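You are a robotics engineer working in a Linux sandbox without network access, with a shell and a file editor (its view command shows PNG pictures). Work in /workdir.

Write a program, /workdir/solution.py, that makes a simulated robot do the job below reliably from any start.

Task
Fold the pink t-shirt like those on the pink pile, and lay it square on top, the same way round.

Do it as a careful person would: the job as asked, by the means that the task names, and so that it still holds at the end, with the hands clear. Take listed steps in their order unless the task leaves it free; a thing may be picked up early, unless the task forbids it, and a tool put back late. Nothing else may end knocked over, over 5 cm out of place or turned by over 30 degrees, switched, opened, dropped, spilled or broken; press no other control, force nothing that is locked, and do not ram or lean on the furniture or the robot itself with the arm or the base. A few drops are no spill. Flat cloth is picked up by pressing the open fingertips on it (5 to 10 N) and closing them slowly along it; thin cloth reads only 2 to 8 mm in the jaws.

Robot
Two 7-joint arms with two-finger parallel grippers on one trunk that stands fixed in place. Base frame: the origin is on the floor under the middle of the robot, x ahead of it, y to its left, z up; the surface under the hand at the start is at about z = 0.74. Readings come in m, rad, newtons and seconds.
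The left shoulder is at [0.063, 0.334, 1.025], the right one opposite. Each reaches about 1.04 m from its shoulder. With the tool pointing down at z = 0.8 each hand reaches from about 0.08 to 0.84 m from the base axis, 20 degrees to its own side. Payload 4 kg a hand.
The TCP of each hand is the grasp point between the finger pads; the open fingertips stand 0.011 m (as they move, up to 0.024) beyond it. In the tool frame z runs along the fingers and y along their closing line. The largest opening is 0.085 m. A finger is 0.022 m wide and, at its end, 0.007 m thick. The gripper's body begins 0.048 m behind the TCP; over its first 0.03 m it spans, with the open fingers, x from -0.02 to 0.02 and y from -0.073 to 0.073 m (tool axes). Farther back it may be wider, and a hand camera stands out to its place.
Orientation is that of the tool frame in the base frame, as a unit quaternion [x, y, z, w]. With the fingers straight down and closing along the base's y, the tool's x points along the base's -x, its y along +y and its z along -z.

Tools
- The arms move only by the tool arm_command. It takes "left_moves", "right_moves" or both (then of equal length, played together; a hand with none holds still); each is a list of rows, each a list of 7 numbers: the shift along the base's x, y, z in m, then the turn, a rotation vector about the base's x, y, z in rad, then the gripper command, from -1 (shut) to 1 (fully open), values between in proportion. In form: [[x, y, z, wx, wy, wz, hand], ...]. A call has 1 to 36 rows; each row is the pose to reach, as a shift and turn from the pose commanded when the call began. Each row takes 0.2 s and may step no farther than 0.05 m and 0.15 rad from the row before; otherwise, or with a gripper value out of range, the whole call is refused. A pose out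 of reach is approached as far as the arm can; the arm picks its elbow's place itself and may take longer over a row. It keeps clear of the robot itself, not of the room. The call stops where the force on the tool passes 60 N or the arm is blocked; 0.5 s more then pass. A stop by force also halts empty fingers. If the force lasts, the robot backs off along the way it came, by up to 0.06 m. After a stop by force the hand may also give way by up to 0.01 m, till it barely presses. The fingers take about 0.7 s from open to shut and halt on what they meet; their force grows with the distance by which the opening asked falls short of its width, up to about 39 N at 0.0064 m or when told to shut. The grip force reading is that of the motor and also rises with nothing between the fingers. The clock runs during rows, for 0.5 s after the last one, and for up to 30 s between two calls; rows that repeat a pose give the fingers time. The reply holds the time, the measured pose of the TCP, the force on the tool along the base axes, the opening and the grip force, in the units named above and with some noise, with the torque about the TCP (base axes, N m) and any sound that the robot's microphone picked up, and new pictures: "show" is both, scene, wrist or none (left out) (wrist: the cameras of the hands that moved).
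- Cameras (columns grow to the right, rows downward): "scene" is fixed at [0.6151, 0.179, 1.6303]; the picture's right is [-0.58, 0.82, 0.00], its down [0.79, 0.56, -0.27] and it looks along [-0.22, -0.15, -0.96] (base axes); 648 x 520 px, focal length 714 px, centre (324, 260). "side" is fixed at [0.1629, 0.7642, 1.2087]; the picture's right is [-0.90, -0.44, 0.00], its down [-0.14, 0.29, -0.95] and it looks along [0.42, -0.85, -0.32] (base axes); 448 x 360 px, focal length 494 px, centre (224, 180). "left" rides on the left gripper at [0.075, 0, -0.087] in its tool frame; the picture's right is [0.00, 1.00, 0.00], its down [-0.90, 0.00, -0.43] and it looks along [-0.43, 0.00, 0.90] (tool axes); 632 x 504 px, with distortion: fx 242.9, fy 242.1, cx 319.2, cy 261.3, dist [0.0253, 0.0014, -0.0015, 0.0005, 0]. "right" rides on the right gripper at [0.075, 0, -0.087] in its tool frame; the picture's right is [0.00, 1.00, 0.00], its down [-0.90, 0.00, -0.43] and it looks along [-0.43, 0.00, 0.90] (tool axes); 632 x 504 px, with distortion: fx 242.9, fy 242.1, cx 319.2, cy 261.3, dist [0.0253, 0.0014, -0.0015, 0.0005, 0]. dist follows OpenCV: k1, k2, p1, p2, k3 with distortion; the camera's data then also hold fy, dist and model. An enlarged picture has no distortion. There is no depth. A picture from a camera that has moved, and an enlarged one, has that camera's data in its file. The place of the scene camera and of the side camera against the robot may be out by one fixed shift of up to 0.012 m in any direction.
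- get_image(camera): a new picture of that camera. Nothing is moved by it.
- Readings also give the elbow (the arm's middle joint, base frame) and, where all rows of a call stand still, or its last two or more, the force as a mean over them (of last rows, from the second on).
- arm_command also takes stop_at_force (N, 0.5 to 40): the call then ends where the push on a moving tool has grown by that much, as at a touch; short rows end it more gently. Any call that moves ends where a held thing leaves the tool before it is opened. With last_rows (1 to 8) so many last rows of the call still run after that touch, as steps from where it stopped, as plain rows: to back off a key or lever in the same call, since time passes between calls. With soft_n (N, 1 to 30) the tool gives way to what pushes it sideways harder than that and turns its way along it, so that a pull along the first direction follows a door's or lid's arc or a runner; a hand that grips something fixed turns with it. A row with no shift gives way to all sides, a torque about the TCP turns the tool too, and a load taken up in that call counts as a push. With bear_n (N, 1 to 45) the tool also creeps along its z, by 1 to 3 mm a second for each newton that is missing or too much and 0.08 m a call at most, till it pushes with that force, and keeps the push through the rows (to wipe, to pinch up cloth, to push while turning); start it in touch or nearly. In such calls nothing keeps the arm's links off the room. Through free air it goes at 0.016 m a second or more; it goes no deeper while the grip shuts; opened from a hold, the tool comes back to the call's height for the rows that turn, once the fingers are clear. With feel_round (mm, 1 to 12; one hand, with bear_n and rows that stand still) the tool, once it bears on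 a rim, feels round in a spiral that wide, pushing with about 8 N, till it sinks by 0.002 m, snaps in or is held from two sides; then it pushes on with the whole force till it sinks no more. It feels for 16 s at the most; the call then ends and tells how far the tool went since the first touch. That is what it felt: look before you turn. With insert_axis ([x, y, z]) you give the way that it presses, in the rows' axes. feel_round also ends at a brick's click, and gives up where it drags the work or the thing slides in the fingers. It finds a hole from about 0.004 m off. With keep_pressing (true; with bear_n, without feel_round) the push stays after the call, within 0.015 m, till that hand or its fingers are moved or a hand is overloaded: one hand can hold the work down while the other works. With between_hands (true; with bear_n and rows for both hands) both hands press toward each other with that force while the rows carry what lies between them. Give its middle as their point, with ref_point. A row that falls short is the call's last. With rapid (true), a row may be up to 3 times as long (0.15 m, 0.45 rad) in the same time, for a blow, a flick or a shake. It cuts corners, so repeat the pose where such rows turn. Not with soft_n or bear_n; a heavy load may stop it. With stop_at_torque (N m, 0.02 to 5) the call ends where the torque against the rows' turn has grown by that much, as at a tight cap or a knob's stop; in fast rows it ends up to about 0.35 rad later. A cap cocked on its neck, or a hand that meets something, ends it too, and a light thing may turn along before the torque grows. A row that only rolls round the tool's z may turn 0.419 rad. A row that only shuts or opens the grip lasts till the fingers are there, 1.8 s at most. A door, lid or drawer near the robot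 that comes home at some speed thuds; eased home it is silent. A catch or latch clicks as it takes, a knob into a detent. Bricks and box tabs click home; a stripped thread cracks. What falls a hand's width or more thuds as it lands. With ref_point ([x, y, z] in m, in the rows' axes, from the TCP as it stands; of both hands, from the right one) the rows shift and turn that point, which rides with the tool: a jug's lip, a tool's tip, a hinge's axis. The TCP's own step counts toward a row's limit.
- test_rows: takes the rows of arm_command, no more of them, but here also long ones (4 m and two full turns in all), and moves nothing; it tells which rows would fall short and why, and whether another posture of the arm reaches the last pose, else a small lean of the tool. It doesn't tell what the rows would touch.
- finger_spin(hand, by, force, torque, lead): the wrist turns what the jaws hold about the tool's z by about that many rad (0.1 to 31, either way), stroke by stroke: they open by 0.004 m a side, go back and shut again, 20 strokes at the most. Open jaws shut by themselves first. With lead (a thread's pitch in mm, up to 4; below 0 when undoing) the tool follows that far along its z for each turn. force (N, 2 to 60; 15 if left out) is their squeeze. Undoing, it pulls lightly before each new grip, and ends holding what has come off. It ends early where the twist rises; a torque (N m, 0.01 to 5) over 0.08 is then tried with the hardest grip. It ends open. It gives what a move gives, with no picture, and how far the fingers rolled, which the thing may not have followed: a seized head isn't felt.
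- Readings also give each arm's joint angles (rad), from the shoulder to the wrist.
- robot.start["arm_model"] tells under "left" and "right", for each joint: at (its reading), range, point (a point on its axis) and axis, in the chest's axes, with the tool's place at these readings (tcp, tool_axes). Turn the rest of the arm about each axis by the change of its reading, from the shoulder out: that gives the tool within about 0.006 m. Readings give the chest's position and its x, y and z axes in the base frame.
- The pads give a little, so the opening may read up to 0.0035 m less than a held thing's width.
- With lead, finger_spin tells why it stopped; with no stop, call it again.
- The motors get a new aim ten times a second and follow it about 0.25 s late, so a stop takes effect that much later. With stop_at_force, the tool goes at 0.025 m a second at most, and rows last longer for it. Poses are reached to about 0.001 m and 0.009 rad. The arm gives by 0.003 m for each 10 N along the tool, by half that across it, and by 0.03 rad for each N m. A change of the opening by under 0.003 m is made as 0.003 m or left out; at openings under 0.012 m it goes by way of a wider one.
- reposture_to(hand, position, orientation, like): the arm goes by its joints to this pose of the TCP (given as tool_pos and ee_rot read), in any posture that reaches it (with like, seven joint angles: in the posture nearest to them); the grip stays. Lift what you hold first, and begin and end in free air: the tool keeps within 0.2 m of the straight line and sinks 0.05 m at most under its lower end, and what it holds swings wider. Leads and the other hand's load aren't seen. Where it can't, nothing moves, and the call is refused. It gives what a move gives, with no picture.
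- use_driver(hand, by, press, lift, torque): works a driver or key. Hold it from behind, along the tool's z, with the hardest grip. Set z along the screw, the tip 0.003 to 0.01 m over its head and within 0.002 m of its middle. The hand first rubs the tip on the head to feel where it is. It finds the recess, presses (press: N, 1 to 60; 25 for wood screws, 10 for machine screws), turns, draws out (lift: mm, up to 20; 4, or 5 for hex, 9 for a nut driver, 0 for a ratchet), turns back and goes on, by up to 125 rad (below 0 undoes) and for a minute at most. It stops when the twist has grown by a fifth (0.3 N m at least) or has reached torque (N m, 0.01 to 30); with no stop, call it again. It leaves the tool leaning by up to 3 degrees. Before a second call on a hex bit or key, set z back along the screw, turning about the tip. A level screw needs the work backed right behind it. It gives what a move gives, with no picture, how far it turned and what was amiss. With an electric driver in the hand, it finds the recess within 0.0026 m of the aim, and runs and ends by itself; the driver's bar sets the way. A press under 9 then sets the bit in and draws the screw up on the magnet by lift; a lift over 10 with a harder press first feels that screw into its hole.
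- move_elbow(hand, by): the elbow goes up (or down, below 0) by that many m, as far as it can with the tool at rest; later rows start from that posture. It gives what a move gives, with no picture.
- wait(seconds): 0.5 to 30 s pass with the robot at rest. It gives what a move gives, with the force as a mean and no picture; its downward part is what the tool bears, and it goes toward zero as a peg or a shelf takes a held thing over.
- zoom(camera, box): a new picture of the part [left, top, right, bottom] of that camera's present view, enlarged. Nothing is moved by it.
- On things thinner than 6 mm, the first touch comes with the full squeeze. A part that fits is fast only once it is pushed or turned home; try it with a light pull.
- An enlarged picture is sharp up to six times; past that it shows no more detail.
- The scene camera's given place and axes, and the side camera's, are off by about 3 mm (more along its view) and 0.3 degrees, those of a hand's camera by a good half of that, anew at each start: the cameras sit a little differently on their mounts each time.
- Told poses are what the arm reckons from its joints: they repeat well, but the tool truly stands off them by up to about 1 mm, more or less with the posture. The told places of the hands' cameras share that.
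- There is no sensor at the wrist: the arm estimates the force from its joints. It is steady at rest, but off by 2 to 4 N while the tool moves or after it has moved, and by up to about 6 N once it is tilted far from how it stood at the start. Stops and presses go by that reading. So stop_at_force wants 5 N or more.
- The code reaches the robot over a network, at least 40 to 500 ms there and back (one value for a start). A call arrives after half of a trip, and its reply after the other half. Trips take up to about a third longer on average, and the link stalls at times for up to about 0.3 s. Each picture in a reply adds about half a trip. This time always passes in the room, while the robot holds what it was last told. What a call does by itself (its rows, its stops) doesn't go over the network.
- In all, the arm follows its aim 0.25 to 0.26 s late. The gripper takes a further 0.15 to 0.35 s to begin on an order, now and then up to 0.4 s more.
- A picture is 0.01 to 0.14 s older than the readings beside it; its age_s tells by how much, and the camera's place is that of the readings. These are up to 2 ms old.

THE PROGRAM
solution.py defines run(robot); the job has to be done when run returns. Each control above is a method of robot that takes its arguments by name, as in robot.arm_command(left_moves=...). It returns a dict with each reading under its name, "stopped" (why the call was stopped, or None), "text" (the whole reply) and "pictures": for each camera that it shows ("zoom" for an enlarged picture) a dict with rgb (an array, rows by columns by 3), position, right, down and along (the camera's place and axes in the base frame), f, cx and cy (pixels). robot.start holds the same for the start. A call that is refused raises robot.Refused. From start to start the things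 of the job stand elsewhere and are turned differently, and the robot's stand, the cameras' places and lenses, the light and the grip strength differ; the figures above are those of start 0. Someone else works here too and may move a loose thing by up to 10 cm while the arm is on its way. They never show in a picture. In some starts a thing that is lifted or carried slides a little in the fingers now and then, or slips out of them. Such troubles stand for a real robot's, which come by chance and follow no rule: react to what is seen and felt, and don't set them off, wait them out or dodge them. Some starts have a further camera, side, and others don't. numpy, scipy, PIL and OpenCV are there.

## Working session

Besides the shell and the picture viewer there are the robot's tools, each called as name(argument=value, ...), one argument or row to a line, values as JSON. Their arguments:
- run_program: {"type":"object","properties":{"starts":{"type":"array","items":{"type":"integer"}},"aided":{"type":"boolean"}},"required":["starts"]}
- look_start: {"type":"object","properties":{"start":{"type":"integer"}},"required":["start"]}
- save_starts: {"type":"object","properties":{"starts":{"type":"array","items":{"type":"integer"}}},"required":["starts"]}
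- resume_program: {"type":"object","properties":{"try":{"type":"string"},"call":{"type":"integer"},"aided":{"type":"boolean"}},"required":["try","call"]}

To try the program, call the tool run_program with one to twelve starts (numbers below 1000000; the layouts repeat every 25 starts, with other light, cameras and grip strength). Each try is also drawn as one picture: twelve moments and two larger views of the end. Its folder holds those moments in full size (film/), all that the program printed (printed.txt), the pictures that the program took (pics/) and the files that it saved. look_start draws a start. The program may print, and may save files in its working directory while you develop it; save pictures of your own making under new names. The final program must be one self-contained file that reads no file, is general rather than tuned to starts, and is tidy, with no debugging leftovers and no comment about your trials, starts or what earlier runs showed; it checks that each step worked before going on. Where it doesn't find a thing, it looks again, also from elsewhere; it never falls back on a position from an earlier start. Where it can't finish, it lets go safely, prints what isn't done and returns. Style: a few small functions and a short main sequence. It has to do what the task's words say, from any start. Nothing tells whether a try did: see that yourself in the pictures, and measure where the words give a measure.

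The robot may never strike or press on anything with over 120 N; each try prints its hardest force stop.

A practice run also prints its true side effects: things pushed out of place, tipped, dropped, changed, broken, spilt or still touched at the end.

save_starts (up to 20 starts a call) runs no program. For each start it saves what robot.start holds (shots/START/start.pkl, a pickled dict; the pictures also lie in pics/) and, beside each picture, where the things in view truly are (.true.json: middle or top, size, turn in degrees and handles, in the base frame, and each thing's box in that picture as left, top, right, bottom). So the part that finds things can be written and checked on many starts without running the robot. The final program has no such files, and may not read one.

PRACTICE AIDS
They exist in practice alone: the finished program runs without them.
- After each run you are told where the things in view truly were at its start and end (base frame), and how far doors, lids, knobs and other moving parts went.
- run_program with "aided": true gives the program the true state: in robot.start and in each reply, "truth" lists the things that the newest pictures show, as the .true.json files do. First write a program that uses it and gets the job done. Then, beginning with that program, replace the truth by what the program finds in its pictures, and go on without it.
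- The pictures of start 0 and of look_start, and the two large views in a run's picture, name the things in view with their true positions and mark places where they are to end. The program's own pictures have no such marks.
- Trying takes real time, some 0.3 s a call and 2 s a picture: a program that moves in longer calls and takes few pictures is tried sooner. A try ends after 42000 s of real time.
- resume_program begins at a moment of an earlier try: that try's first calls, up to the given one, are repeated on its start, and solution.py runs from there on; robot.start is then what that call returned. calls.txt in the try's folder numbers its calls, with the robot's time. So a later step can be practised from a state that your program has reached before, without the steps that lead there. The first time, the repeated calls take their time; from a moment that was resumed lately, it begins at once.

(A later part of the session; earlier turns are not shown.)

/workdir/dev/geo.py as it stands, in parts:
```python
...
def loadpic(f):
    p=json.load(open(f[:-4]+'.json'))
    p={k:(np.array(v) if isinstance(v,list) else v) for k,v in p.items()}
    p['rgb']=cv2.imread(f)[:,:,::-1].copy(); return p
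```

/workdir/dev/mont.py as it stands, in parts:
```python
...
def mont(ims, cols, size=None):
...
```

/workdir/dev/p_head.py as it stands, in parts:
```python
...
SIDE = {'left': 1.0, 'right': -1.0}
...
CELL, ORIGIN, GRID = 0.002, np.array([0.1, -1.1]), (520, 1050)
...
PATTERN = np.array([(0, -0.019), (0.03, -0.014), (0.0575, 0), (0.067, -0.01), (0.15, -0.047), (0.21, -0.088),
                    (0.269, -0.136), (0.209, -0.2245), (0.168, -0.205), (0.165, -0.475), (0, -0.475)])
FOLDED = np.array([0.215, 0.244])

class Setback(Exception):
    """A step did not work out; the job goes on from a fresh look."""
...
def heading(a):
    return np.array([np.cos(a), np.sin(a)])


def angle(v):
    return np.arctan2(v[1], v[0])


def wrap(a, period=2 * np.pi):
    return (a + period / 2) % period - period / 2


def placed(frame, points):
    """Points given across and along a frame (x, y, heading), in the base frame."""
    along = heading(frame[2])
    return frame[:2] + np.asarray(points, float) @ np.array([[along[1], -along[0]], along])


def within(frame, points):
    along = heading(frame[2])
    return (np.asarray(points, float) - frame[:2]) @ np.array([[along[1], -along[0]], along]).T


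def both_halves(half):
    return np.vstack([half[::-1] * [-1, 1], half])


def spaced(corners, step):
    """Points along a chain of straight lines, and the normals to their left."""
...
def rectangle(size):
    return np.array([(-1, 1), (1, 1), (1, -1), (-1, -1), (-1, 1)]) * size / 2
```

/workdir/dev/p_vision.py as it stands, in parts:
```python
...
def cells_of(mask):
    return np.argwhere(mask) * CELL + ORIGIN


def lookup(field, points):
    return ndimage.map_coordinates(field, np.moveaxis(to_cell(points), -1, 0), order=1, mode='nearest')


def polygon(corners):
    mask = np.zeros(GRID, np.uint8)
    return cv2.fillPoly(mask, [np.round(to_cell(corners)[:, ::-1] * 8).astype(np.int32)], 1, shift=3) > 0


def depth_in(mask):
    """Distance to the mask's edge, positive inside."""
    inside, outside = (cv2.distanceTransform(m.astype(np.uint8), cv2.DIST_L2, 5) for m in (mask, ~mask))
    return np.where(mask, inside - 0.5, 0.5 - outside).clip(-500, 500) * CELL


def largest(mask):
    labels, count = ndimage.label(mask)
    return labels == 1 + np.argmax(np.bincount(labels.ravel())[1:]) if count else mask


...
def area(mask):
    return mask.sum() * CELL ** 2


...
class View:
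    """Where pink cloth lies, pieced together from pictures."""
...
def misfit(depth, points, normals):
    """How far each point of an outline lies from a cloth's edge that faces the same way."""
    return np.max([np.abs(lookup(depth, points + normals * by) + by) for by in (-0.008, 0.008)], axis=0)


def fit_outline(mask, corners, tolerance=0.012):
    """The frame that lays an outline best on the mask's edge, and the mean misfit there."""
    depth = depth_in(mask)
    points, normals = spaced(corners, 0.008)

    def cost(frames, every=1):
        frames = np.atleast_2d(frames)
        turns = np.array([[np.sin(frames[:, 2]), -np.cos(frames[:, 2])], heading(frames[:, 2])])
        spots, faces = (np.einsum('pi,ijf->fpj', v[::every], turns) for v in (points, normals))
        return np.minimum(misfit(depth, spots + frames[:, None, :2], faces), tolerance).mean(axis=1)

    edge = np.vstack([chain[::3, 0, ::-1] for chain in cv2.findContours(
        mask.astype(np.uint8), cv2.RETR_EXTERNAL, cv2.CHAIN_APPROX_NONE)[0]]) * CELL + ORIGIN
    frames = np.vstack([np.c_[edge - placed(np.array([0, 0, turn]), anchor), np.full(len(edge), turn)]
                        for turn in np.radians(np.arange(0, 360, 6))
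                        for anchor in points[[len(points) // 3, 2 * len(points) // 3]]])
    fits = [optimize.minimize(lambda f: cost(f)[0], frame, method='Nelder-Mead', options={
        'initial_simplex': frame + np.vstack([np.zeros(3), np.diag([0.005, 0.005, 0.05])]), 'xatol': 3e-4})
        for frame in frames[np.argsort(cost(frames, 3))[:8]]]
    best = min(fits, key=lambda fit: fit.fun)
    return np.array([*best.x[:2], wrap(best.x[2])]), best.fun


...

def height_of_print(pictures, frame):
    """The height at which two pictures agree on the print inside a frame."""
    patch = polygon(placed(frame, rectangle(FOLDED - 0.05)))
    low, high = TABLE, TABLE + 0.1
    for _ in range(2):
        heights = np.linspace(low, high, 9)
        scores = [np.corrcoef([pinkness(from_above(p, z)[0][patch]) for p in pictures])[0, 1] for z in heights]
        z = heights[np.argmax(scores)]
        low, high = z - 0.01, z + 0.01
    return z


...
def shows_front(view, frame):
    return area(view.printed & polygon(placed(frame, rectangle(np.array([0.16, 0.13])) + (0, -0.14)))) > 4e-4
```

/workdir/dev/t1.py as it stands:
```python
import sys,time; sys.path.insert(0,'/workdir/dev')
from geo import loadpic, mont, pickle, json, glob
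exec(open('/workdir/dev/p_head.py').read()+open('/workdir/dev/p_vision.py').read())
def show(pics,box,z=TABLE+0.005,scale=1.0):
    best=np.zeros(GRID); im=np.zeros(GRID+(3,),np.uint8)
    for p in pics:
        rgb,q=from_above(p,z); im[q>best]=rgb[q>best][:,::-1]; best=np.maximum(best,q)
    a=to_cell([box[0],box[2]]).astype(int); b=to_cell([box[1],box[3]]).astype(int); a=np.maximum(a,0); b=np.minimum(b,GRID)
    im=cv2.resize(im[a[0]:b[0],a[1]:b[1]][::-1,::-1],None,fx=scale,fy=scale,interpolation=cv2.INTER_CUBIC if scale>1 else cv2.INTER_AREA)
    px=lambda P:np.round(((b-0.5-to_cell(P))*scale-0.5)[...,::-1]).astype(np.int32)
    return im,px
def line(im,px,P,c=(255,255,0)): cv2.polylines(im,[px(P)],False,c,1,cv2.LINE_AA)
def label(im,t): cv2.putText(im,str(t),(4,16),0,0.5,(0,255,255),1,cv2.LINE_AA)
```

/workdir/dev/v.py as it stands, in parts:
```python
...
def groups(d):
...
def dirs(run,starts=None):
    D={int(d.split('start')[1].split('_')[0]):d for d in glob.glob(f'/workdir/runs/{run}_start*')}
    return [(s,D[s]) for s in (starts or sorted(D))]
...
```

View /workdir/tmp/a.png

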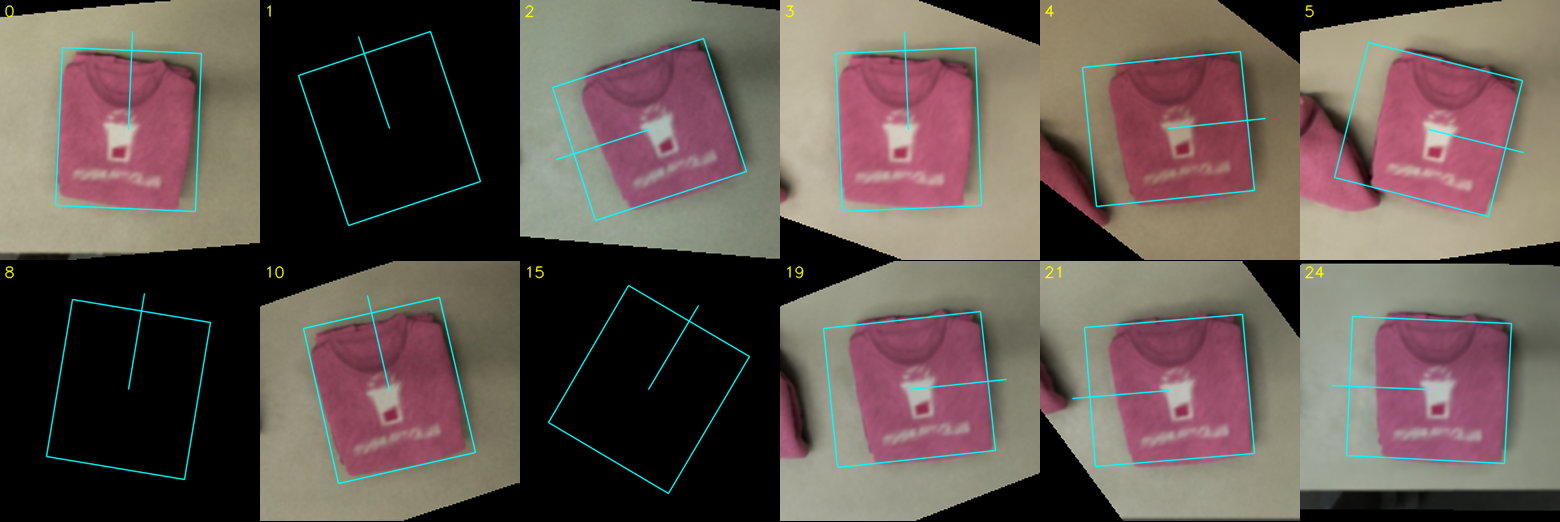

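```bash
cd /workdir && cat > dev/truth.py <<'EOF'
import json,glob,numpy as np
def pile_truth(s):
    T=[t for f in glob.glob(f'/workdir/shots/{s%25}/pics/*.true.json') for t in json.load(open(f))['things'] if 'yaw' in t]
    t=max(T,key=lambda t:t['centre'][2]); return np.array([*t['centre'][:2],np.radians(t['yaw']+90)])
EOF
python3 - <<'EOF'
import sys; sys.path.insert(0,'dev')
from v import *
from truth import *
ims=[]
for s,d in dirs('006'):
    f=pile_truth(s)
    G=[x for g in groups(d) for x in g if 8<int(os.path.basename(x)[:3])<14 and 'right' in x]
    p=loadpic(G[-1]); v=View([p],0.778); m=largest(v.cloth&polygon(placed(f,rectangle(FOLDED+.04))))
    q=within(f,cells_of(m)); pr=within(f,cells_of(v.printed&m))
    (cx,cy),(w,h),a=cv2.minAreaRect(q.astype(np.float32))
    print(s,os.path.basename(G[-1]),'eye',np.round(within(f,p['position'][:2]),2),round(p['position'][2],2),'min',np.round(q.min(0),3),'max',np.round(q.max(0),3),'mean',np.round(q.mean(0),3),'rect',round(wrap(a,90),1),'print',np.round(pr.mean(0),3))
    if s in (0,19,24):
        half=.16; c=f[:2]
        im,px=show([p],(c[0]-half,c[0]+half,c[1]-half,c[1]+half),z=.778,scale=480/(2*half/CELL)); label(im,f'{s}'); line(im,px,placed(f,rectangle(FOLDED))); ims.append(im)
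cv2.imwrite('tmp/a.png',mont(ims,3))
EOF
```

```text
0 010_right.png eye [-0.01  0.06] 1.15 min [-0.099 -0.112] max [0.105 0.119] mean [0.003 0.003] rect -1.0 print [-0.004 -0.028]
1 010_right.png eye [0.03 0.05] 1.15 min [-0.101 -0.115] max [0.106 0.118] mean [0.003 0.001] rect -1.6 print [-0.005 -0.028]
2 010_right.png eye [0.02 0.05] 1.15 min [-0.099 -0.116] max [0.105 0.114] mean [ 0.003 -0.001] rect -1.6 print [-0.005 -0.033]
3 010_right.png eye [0.02 0.06] 1.15 min [-0.101 -0.111] max [0.104 0.12 ] mean [0.002 0.004] rect 1.0 print [-0.006 -0.027]
4 010_right.png eye [-0.  0.] 1.16 min [-0.098 -0.118] max [0.106 0.111] mean [ 0.004 -0.003] rect -0.8 print [-0.004 -0.029]
5 010_right.png eye [-0.02  0.05] 1.15 min [-0.129 -0.143] max [0.1   0.119] mean [-0.01  -0.004] rect -1.2 print [-0.01  -0.027]
8 011_right.png eye [-0.    0.05] 1.15 min [-0.102 -0.114] max [0.104 0.118] mean [0.    0.002] rect -1.4 print [-0.007 -0.029]
10 010_right.png eye [-0.    0.05] 1.15 min [-0.103 -0.112] max [0.104 0.121] mean [0.001 0.005] rect -1.0 print [-0.006 -0.027]
15 010_right.png eye [-0.03  0.05] 1.15 min [-0.103 -0.113] max [0.103 0.12 ] mean [0.    0.004] rect -0.6 print [-0.006 -0.029]
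19 010_right.png eye [-0.01  0.06] 1.15 min [-0.102 -0.11 ] max [0.102 0.12 ] mean [0.    0.005] rect -0.9 print [-0.007 -0.026]
21 010_right.png eye [0.04 0.03] 1.15 min [-0.099 -0.115] max [0.106 0.116] mean [0.003 0.001] rect -1.3 print [-0.005 -0.029]
24 010_right.png eye [0.   0.06] 1.15 min [-0.098 -0.112] max [0.106 0.122] mean [0.004 0.005] rect 0.0 print [-0.004 -0.027]
```

View /workdir/tmp/a.png

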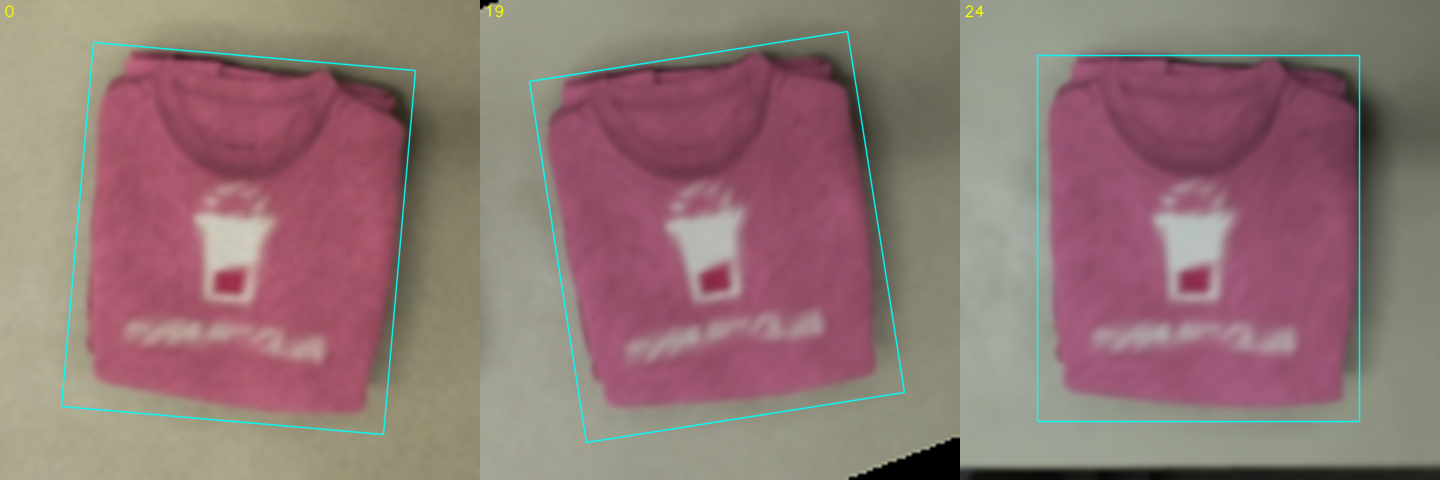

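```bash
cd /workdir
python3 - <<'EOF'
s=open('/workdir/dev/p_vision.py').read()
a=s.index('def fit_outline('); b=s.index('def height_of_print(')
s=s[:a]+'''def fit_outline(mask, corners, tolerance=0.015, spill=0.0):
    """The frame that lays an outline best on the mask's edge, and its cost; spill weighs cloth outside of it."""
    depth = depth_in(mask)
    points, normals = spaced(corners, 0.008)
    edge = np.vstack([chain[::4, 0, ::-1] for chain in cv2.findContours(
        mask.astype(np.uint8), cv2.RETR_EXTERNAL, cv2.CHAIN_APPROX_NONE)[0]]) * CELL + ORIGIN
    middle = ORIGIN + np.array(GRID) * CELL / 2
    outside = np.clip(-depth_in(polygon(middle + corners)) - 0.01, 0, 0.04)

    def cost(frames, every=1):
        frames = np.atleast_2d(frames)
        turns = np.array([[np.sin(frames[:, 2]), -np.cos(frames[:, 2])], heading(frames[:, 2])])
        spots, faces = (np.einsum('pi,ijf->fpj', v[::every], turns) for v in (points, normals))
        own = np.einsum('fpj,ijf->fpi', edge[::every] - frames[:, None, :2], turns)
        return (np.minimum(misfit(depth, spots + frames[:, None, :2], faces), tolerance).mean(axis=1)
                + spill * lookup(outside, middle + own).mean(axis=1))

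    facing = angle([-lookup(slope, edge) for slope in np.gradient(ndimage.gaussian_filter(depth, 4))])
    frames = np.array([(*(spot - placed(np.array([0, 0, turn]), point)), turn)
                       for spot, face in zip(edge, facing) for point, normal in zip(points[::7], normals[::7])
                       for turn in face - angle(normal) + np.pi / 2 + np.array([-0.1, 0.1])])
    fits = [optimize.minimize(lambda f: cost(f)[0], frame, method='Nelder-Mead', options={
        'initial_simplex': frame + np.vstack([np.zeros(3), np.diag([0.005, 0.005, 0.05])]), 'xatol': 3e-4})
        for frame in frames[np.argsort(cost(frames, 3))[:16]]]
    best = min(fits, key=lambda fit: fit.fun)
    return np.array([*best.x[:2], wrap(best.x[2])]), best.fun


def box_around(mask):
    """The frame and size of the least rectangle around a mask."""
    middle, size, turn = cv2.minAreaRect(cells_of(mask).astype(np.float32))
    return np.array([*middle, np.radians(turn + 90)]), np.array(size) + CELL


def find_folded(view):
    """The frame and size of a folded t-shirt, headed for its collar: the print lies away from that."""
    if area(view.cloth) < 0.03:
        raise Setback('no folded t-shirt is in sight')
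    frame, error = fit_outline(view.cloth, rectangle(np.full(2, FOLDED.mean())), 0.02)
    mask = ndimage.binary_opening(view.cloth & polygon(placed(frame, rectangle(FOLDED.max() + np.full(2, 0.03)))))
    if error > 0.014 or area(view.printed & mask) < 4e-4:
        raise Setback('no folded t-shirt is in sight')
    frame, size = box_around(mask)
    quarters = np.round(wrap(angle(frame[:2] - cells_of(view.printed & mask).mean(axis=0)) - frame[2]) / (np.pi / 2))
    return np.array([*frame[:2], wrap(frame[2] + quarters * np.pi / 2)]), size[::-1] if quarters % 2 else size


'''+s[b:]
s+='''

def matches(mask, frame, corners):
    """The share of a stretch of the outline that lies on the mask's edge."""
    points, normals = spaced(corners, 0.004)
    return np.mean(misfit(depth_in(mask), placed(frame, points), placed(frame, normals) - frame[:2]) < 0.015)
'''
open('/workdir/dev/p_vision.py','w').write(s)
s=open('/workdir/dev/p_head.py').read()
s=s.replace("FOLDED = np.array([0.215, 0.244])","FOLDED = np.array([0.205, 0.232])")
open('/workdir/dev/p_head.py','w').write(s)
EOF
cat > dev/t5.py <<'EOF'
from v import *
from truth import *
OUTLINE=both_halves(PATTERN)
ims=[]
run=sys.argv[1]; lo,hi=int(sys.argv[2]),int(sys.argv[3])
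for s,d in dirs(run):
    for g in groups(d):
        n=int(os.path.basename(g[0])[:3])
        if not lo<=n<=hi: continue
        pics=[loadpic(f) for f in g]; v=View(pics,pile=np.array([*pile_truth(s),.781])); m=largest(v.cloth)
        t=time.time(); f,e=fit_outline(m,OUTLINE,spill=1.0); t=time.time()-t
        parts=[[matches(m,f,(PATTERN[a:b]*(sd,1))[::sd]) for a,b in ((0,5),(4,9),(8,10),(9,11))] for sd in (-1,1)]
        print(s,n,round(e,4),np.round(parts,1).tolist(),shows_front(v,f),round(t,1))
        c=cells_of(m).mean(0); half=.36
        im,px=show(pics,(c[0]-half,c[0]+half,c[1]-half,c[1]+half),scale=240/(2*half/CELL)); label(im,f'{s} #{n}'); line(im,px,placed(f,OUTLINE)); ims.append(im)
cv2.imwrite('/workdir/tmp/a.png',mont(ims,6))
EOF
python3 dev/t5.py 006 30 53
```

```text
0 34 0.0099 [[0.0, 0.5, 1.0, 0.9], [0.0, 0.4, 1.0, 1.0]] False 0.5
0 47 0.0077 [[1.0, 0.2, 0.9, 0.5], [1.0, 0.9, 0.8, 0.8]] False 0.4
1 36 0.0104 [[0.0, 0.1, 1.0, 1.0], [0.0, 0.0, 0.3, 1.0]] False 0.3
1 49 0.0115 [[0.0, 0.0, 0.7, 0.9], [0.0, 0.0, 0.4, 1.0]] False 0.3
2 35 0.01 [[0.0, 0.4, 0.6, 1.0], [0.0, 0.2, 1.0, 1.0]] False 0.5
3 34 0.012 [[0.0, 0.1, 0.9, 0.9], [0.0, 0.0, 0.2, 0.8]] False 0.3
3 47 0.0126 [[0.7, 0.0, 0.0, 0.0], [0.8, 0.9, 0.0, 0.0]] False 0.3
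4 35 0.0116 [[0.3, 0.1, 0.0, 0.2], [0.0, 0.0, 1.0, 1.0]] False 0.3
4 48 0.012 [[0.0, 0.0, 0.0, 0.0], [0.3, 0.0, 1.0, 0.9]] False 0.3
5 35 0.0103 [[1.0, 0.3, 0.0, 0.0], [1.0, 1.0, 0.4, 0.0]] False 0.3
5 48 0.0085 [[1.0, 0.3, 1.0, 1.0], [0.5, 0.0, 1.0, 1.0]] False 0.4
8 36 0.0089 [[0.0, 0.5, 1.0, 1.0], [0.0, 0.5, 1.0, 1.0]] False 0.5
8 51 0.0076 [[1.0, 1.0, 1.0, 0.9], [1.0, 0.2, 0.8, 0.3]] False 0.4
10 34 0.0097 [[0.0, 0.5, 0.9, 1.0], [0.0, 0.3, 1.0, 1.0]] False 0.4
15 36 0.0099 [[1.0, 1.0, 0.2, 0.0], [0.8, 0.4, 0.0, 0.0]] True 0.4
15 49 0.0095 [[0.0, 0.5, 0.9, 1.0], [0.0, 0.2, 1.0, 1.0]] False 0.5
19 35 0.0118 [[0.0, 0.5, 0.7, 0.9], [0.0, 0.0, 0.1, 1.0]] False 0.4
21 35 0.0121 [[0.0, 0.1, 1.0, 1.0], [0.0, 0.0, 0.2, 0.7]] False 0.3
21 48 0.0124 [[0.0, 0.0, 0.0, 0.0], [0.0, 0.0, 1.0, 0.9]] False 0.3
24 35 0.0098 [[0.0, 0.2, 1.0, 1.0], [0.0, 0.5, 1.0, 1.0]] False 0.5
```

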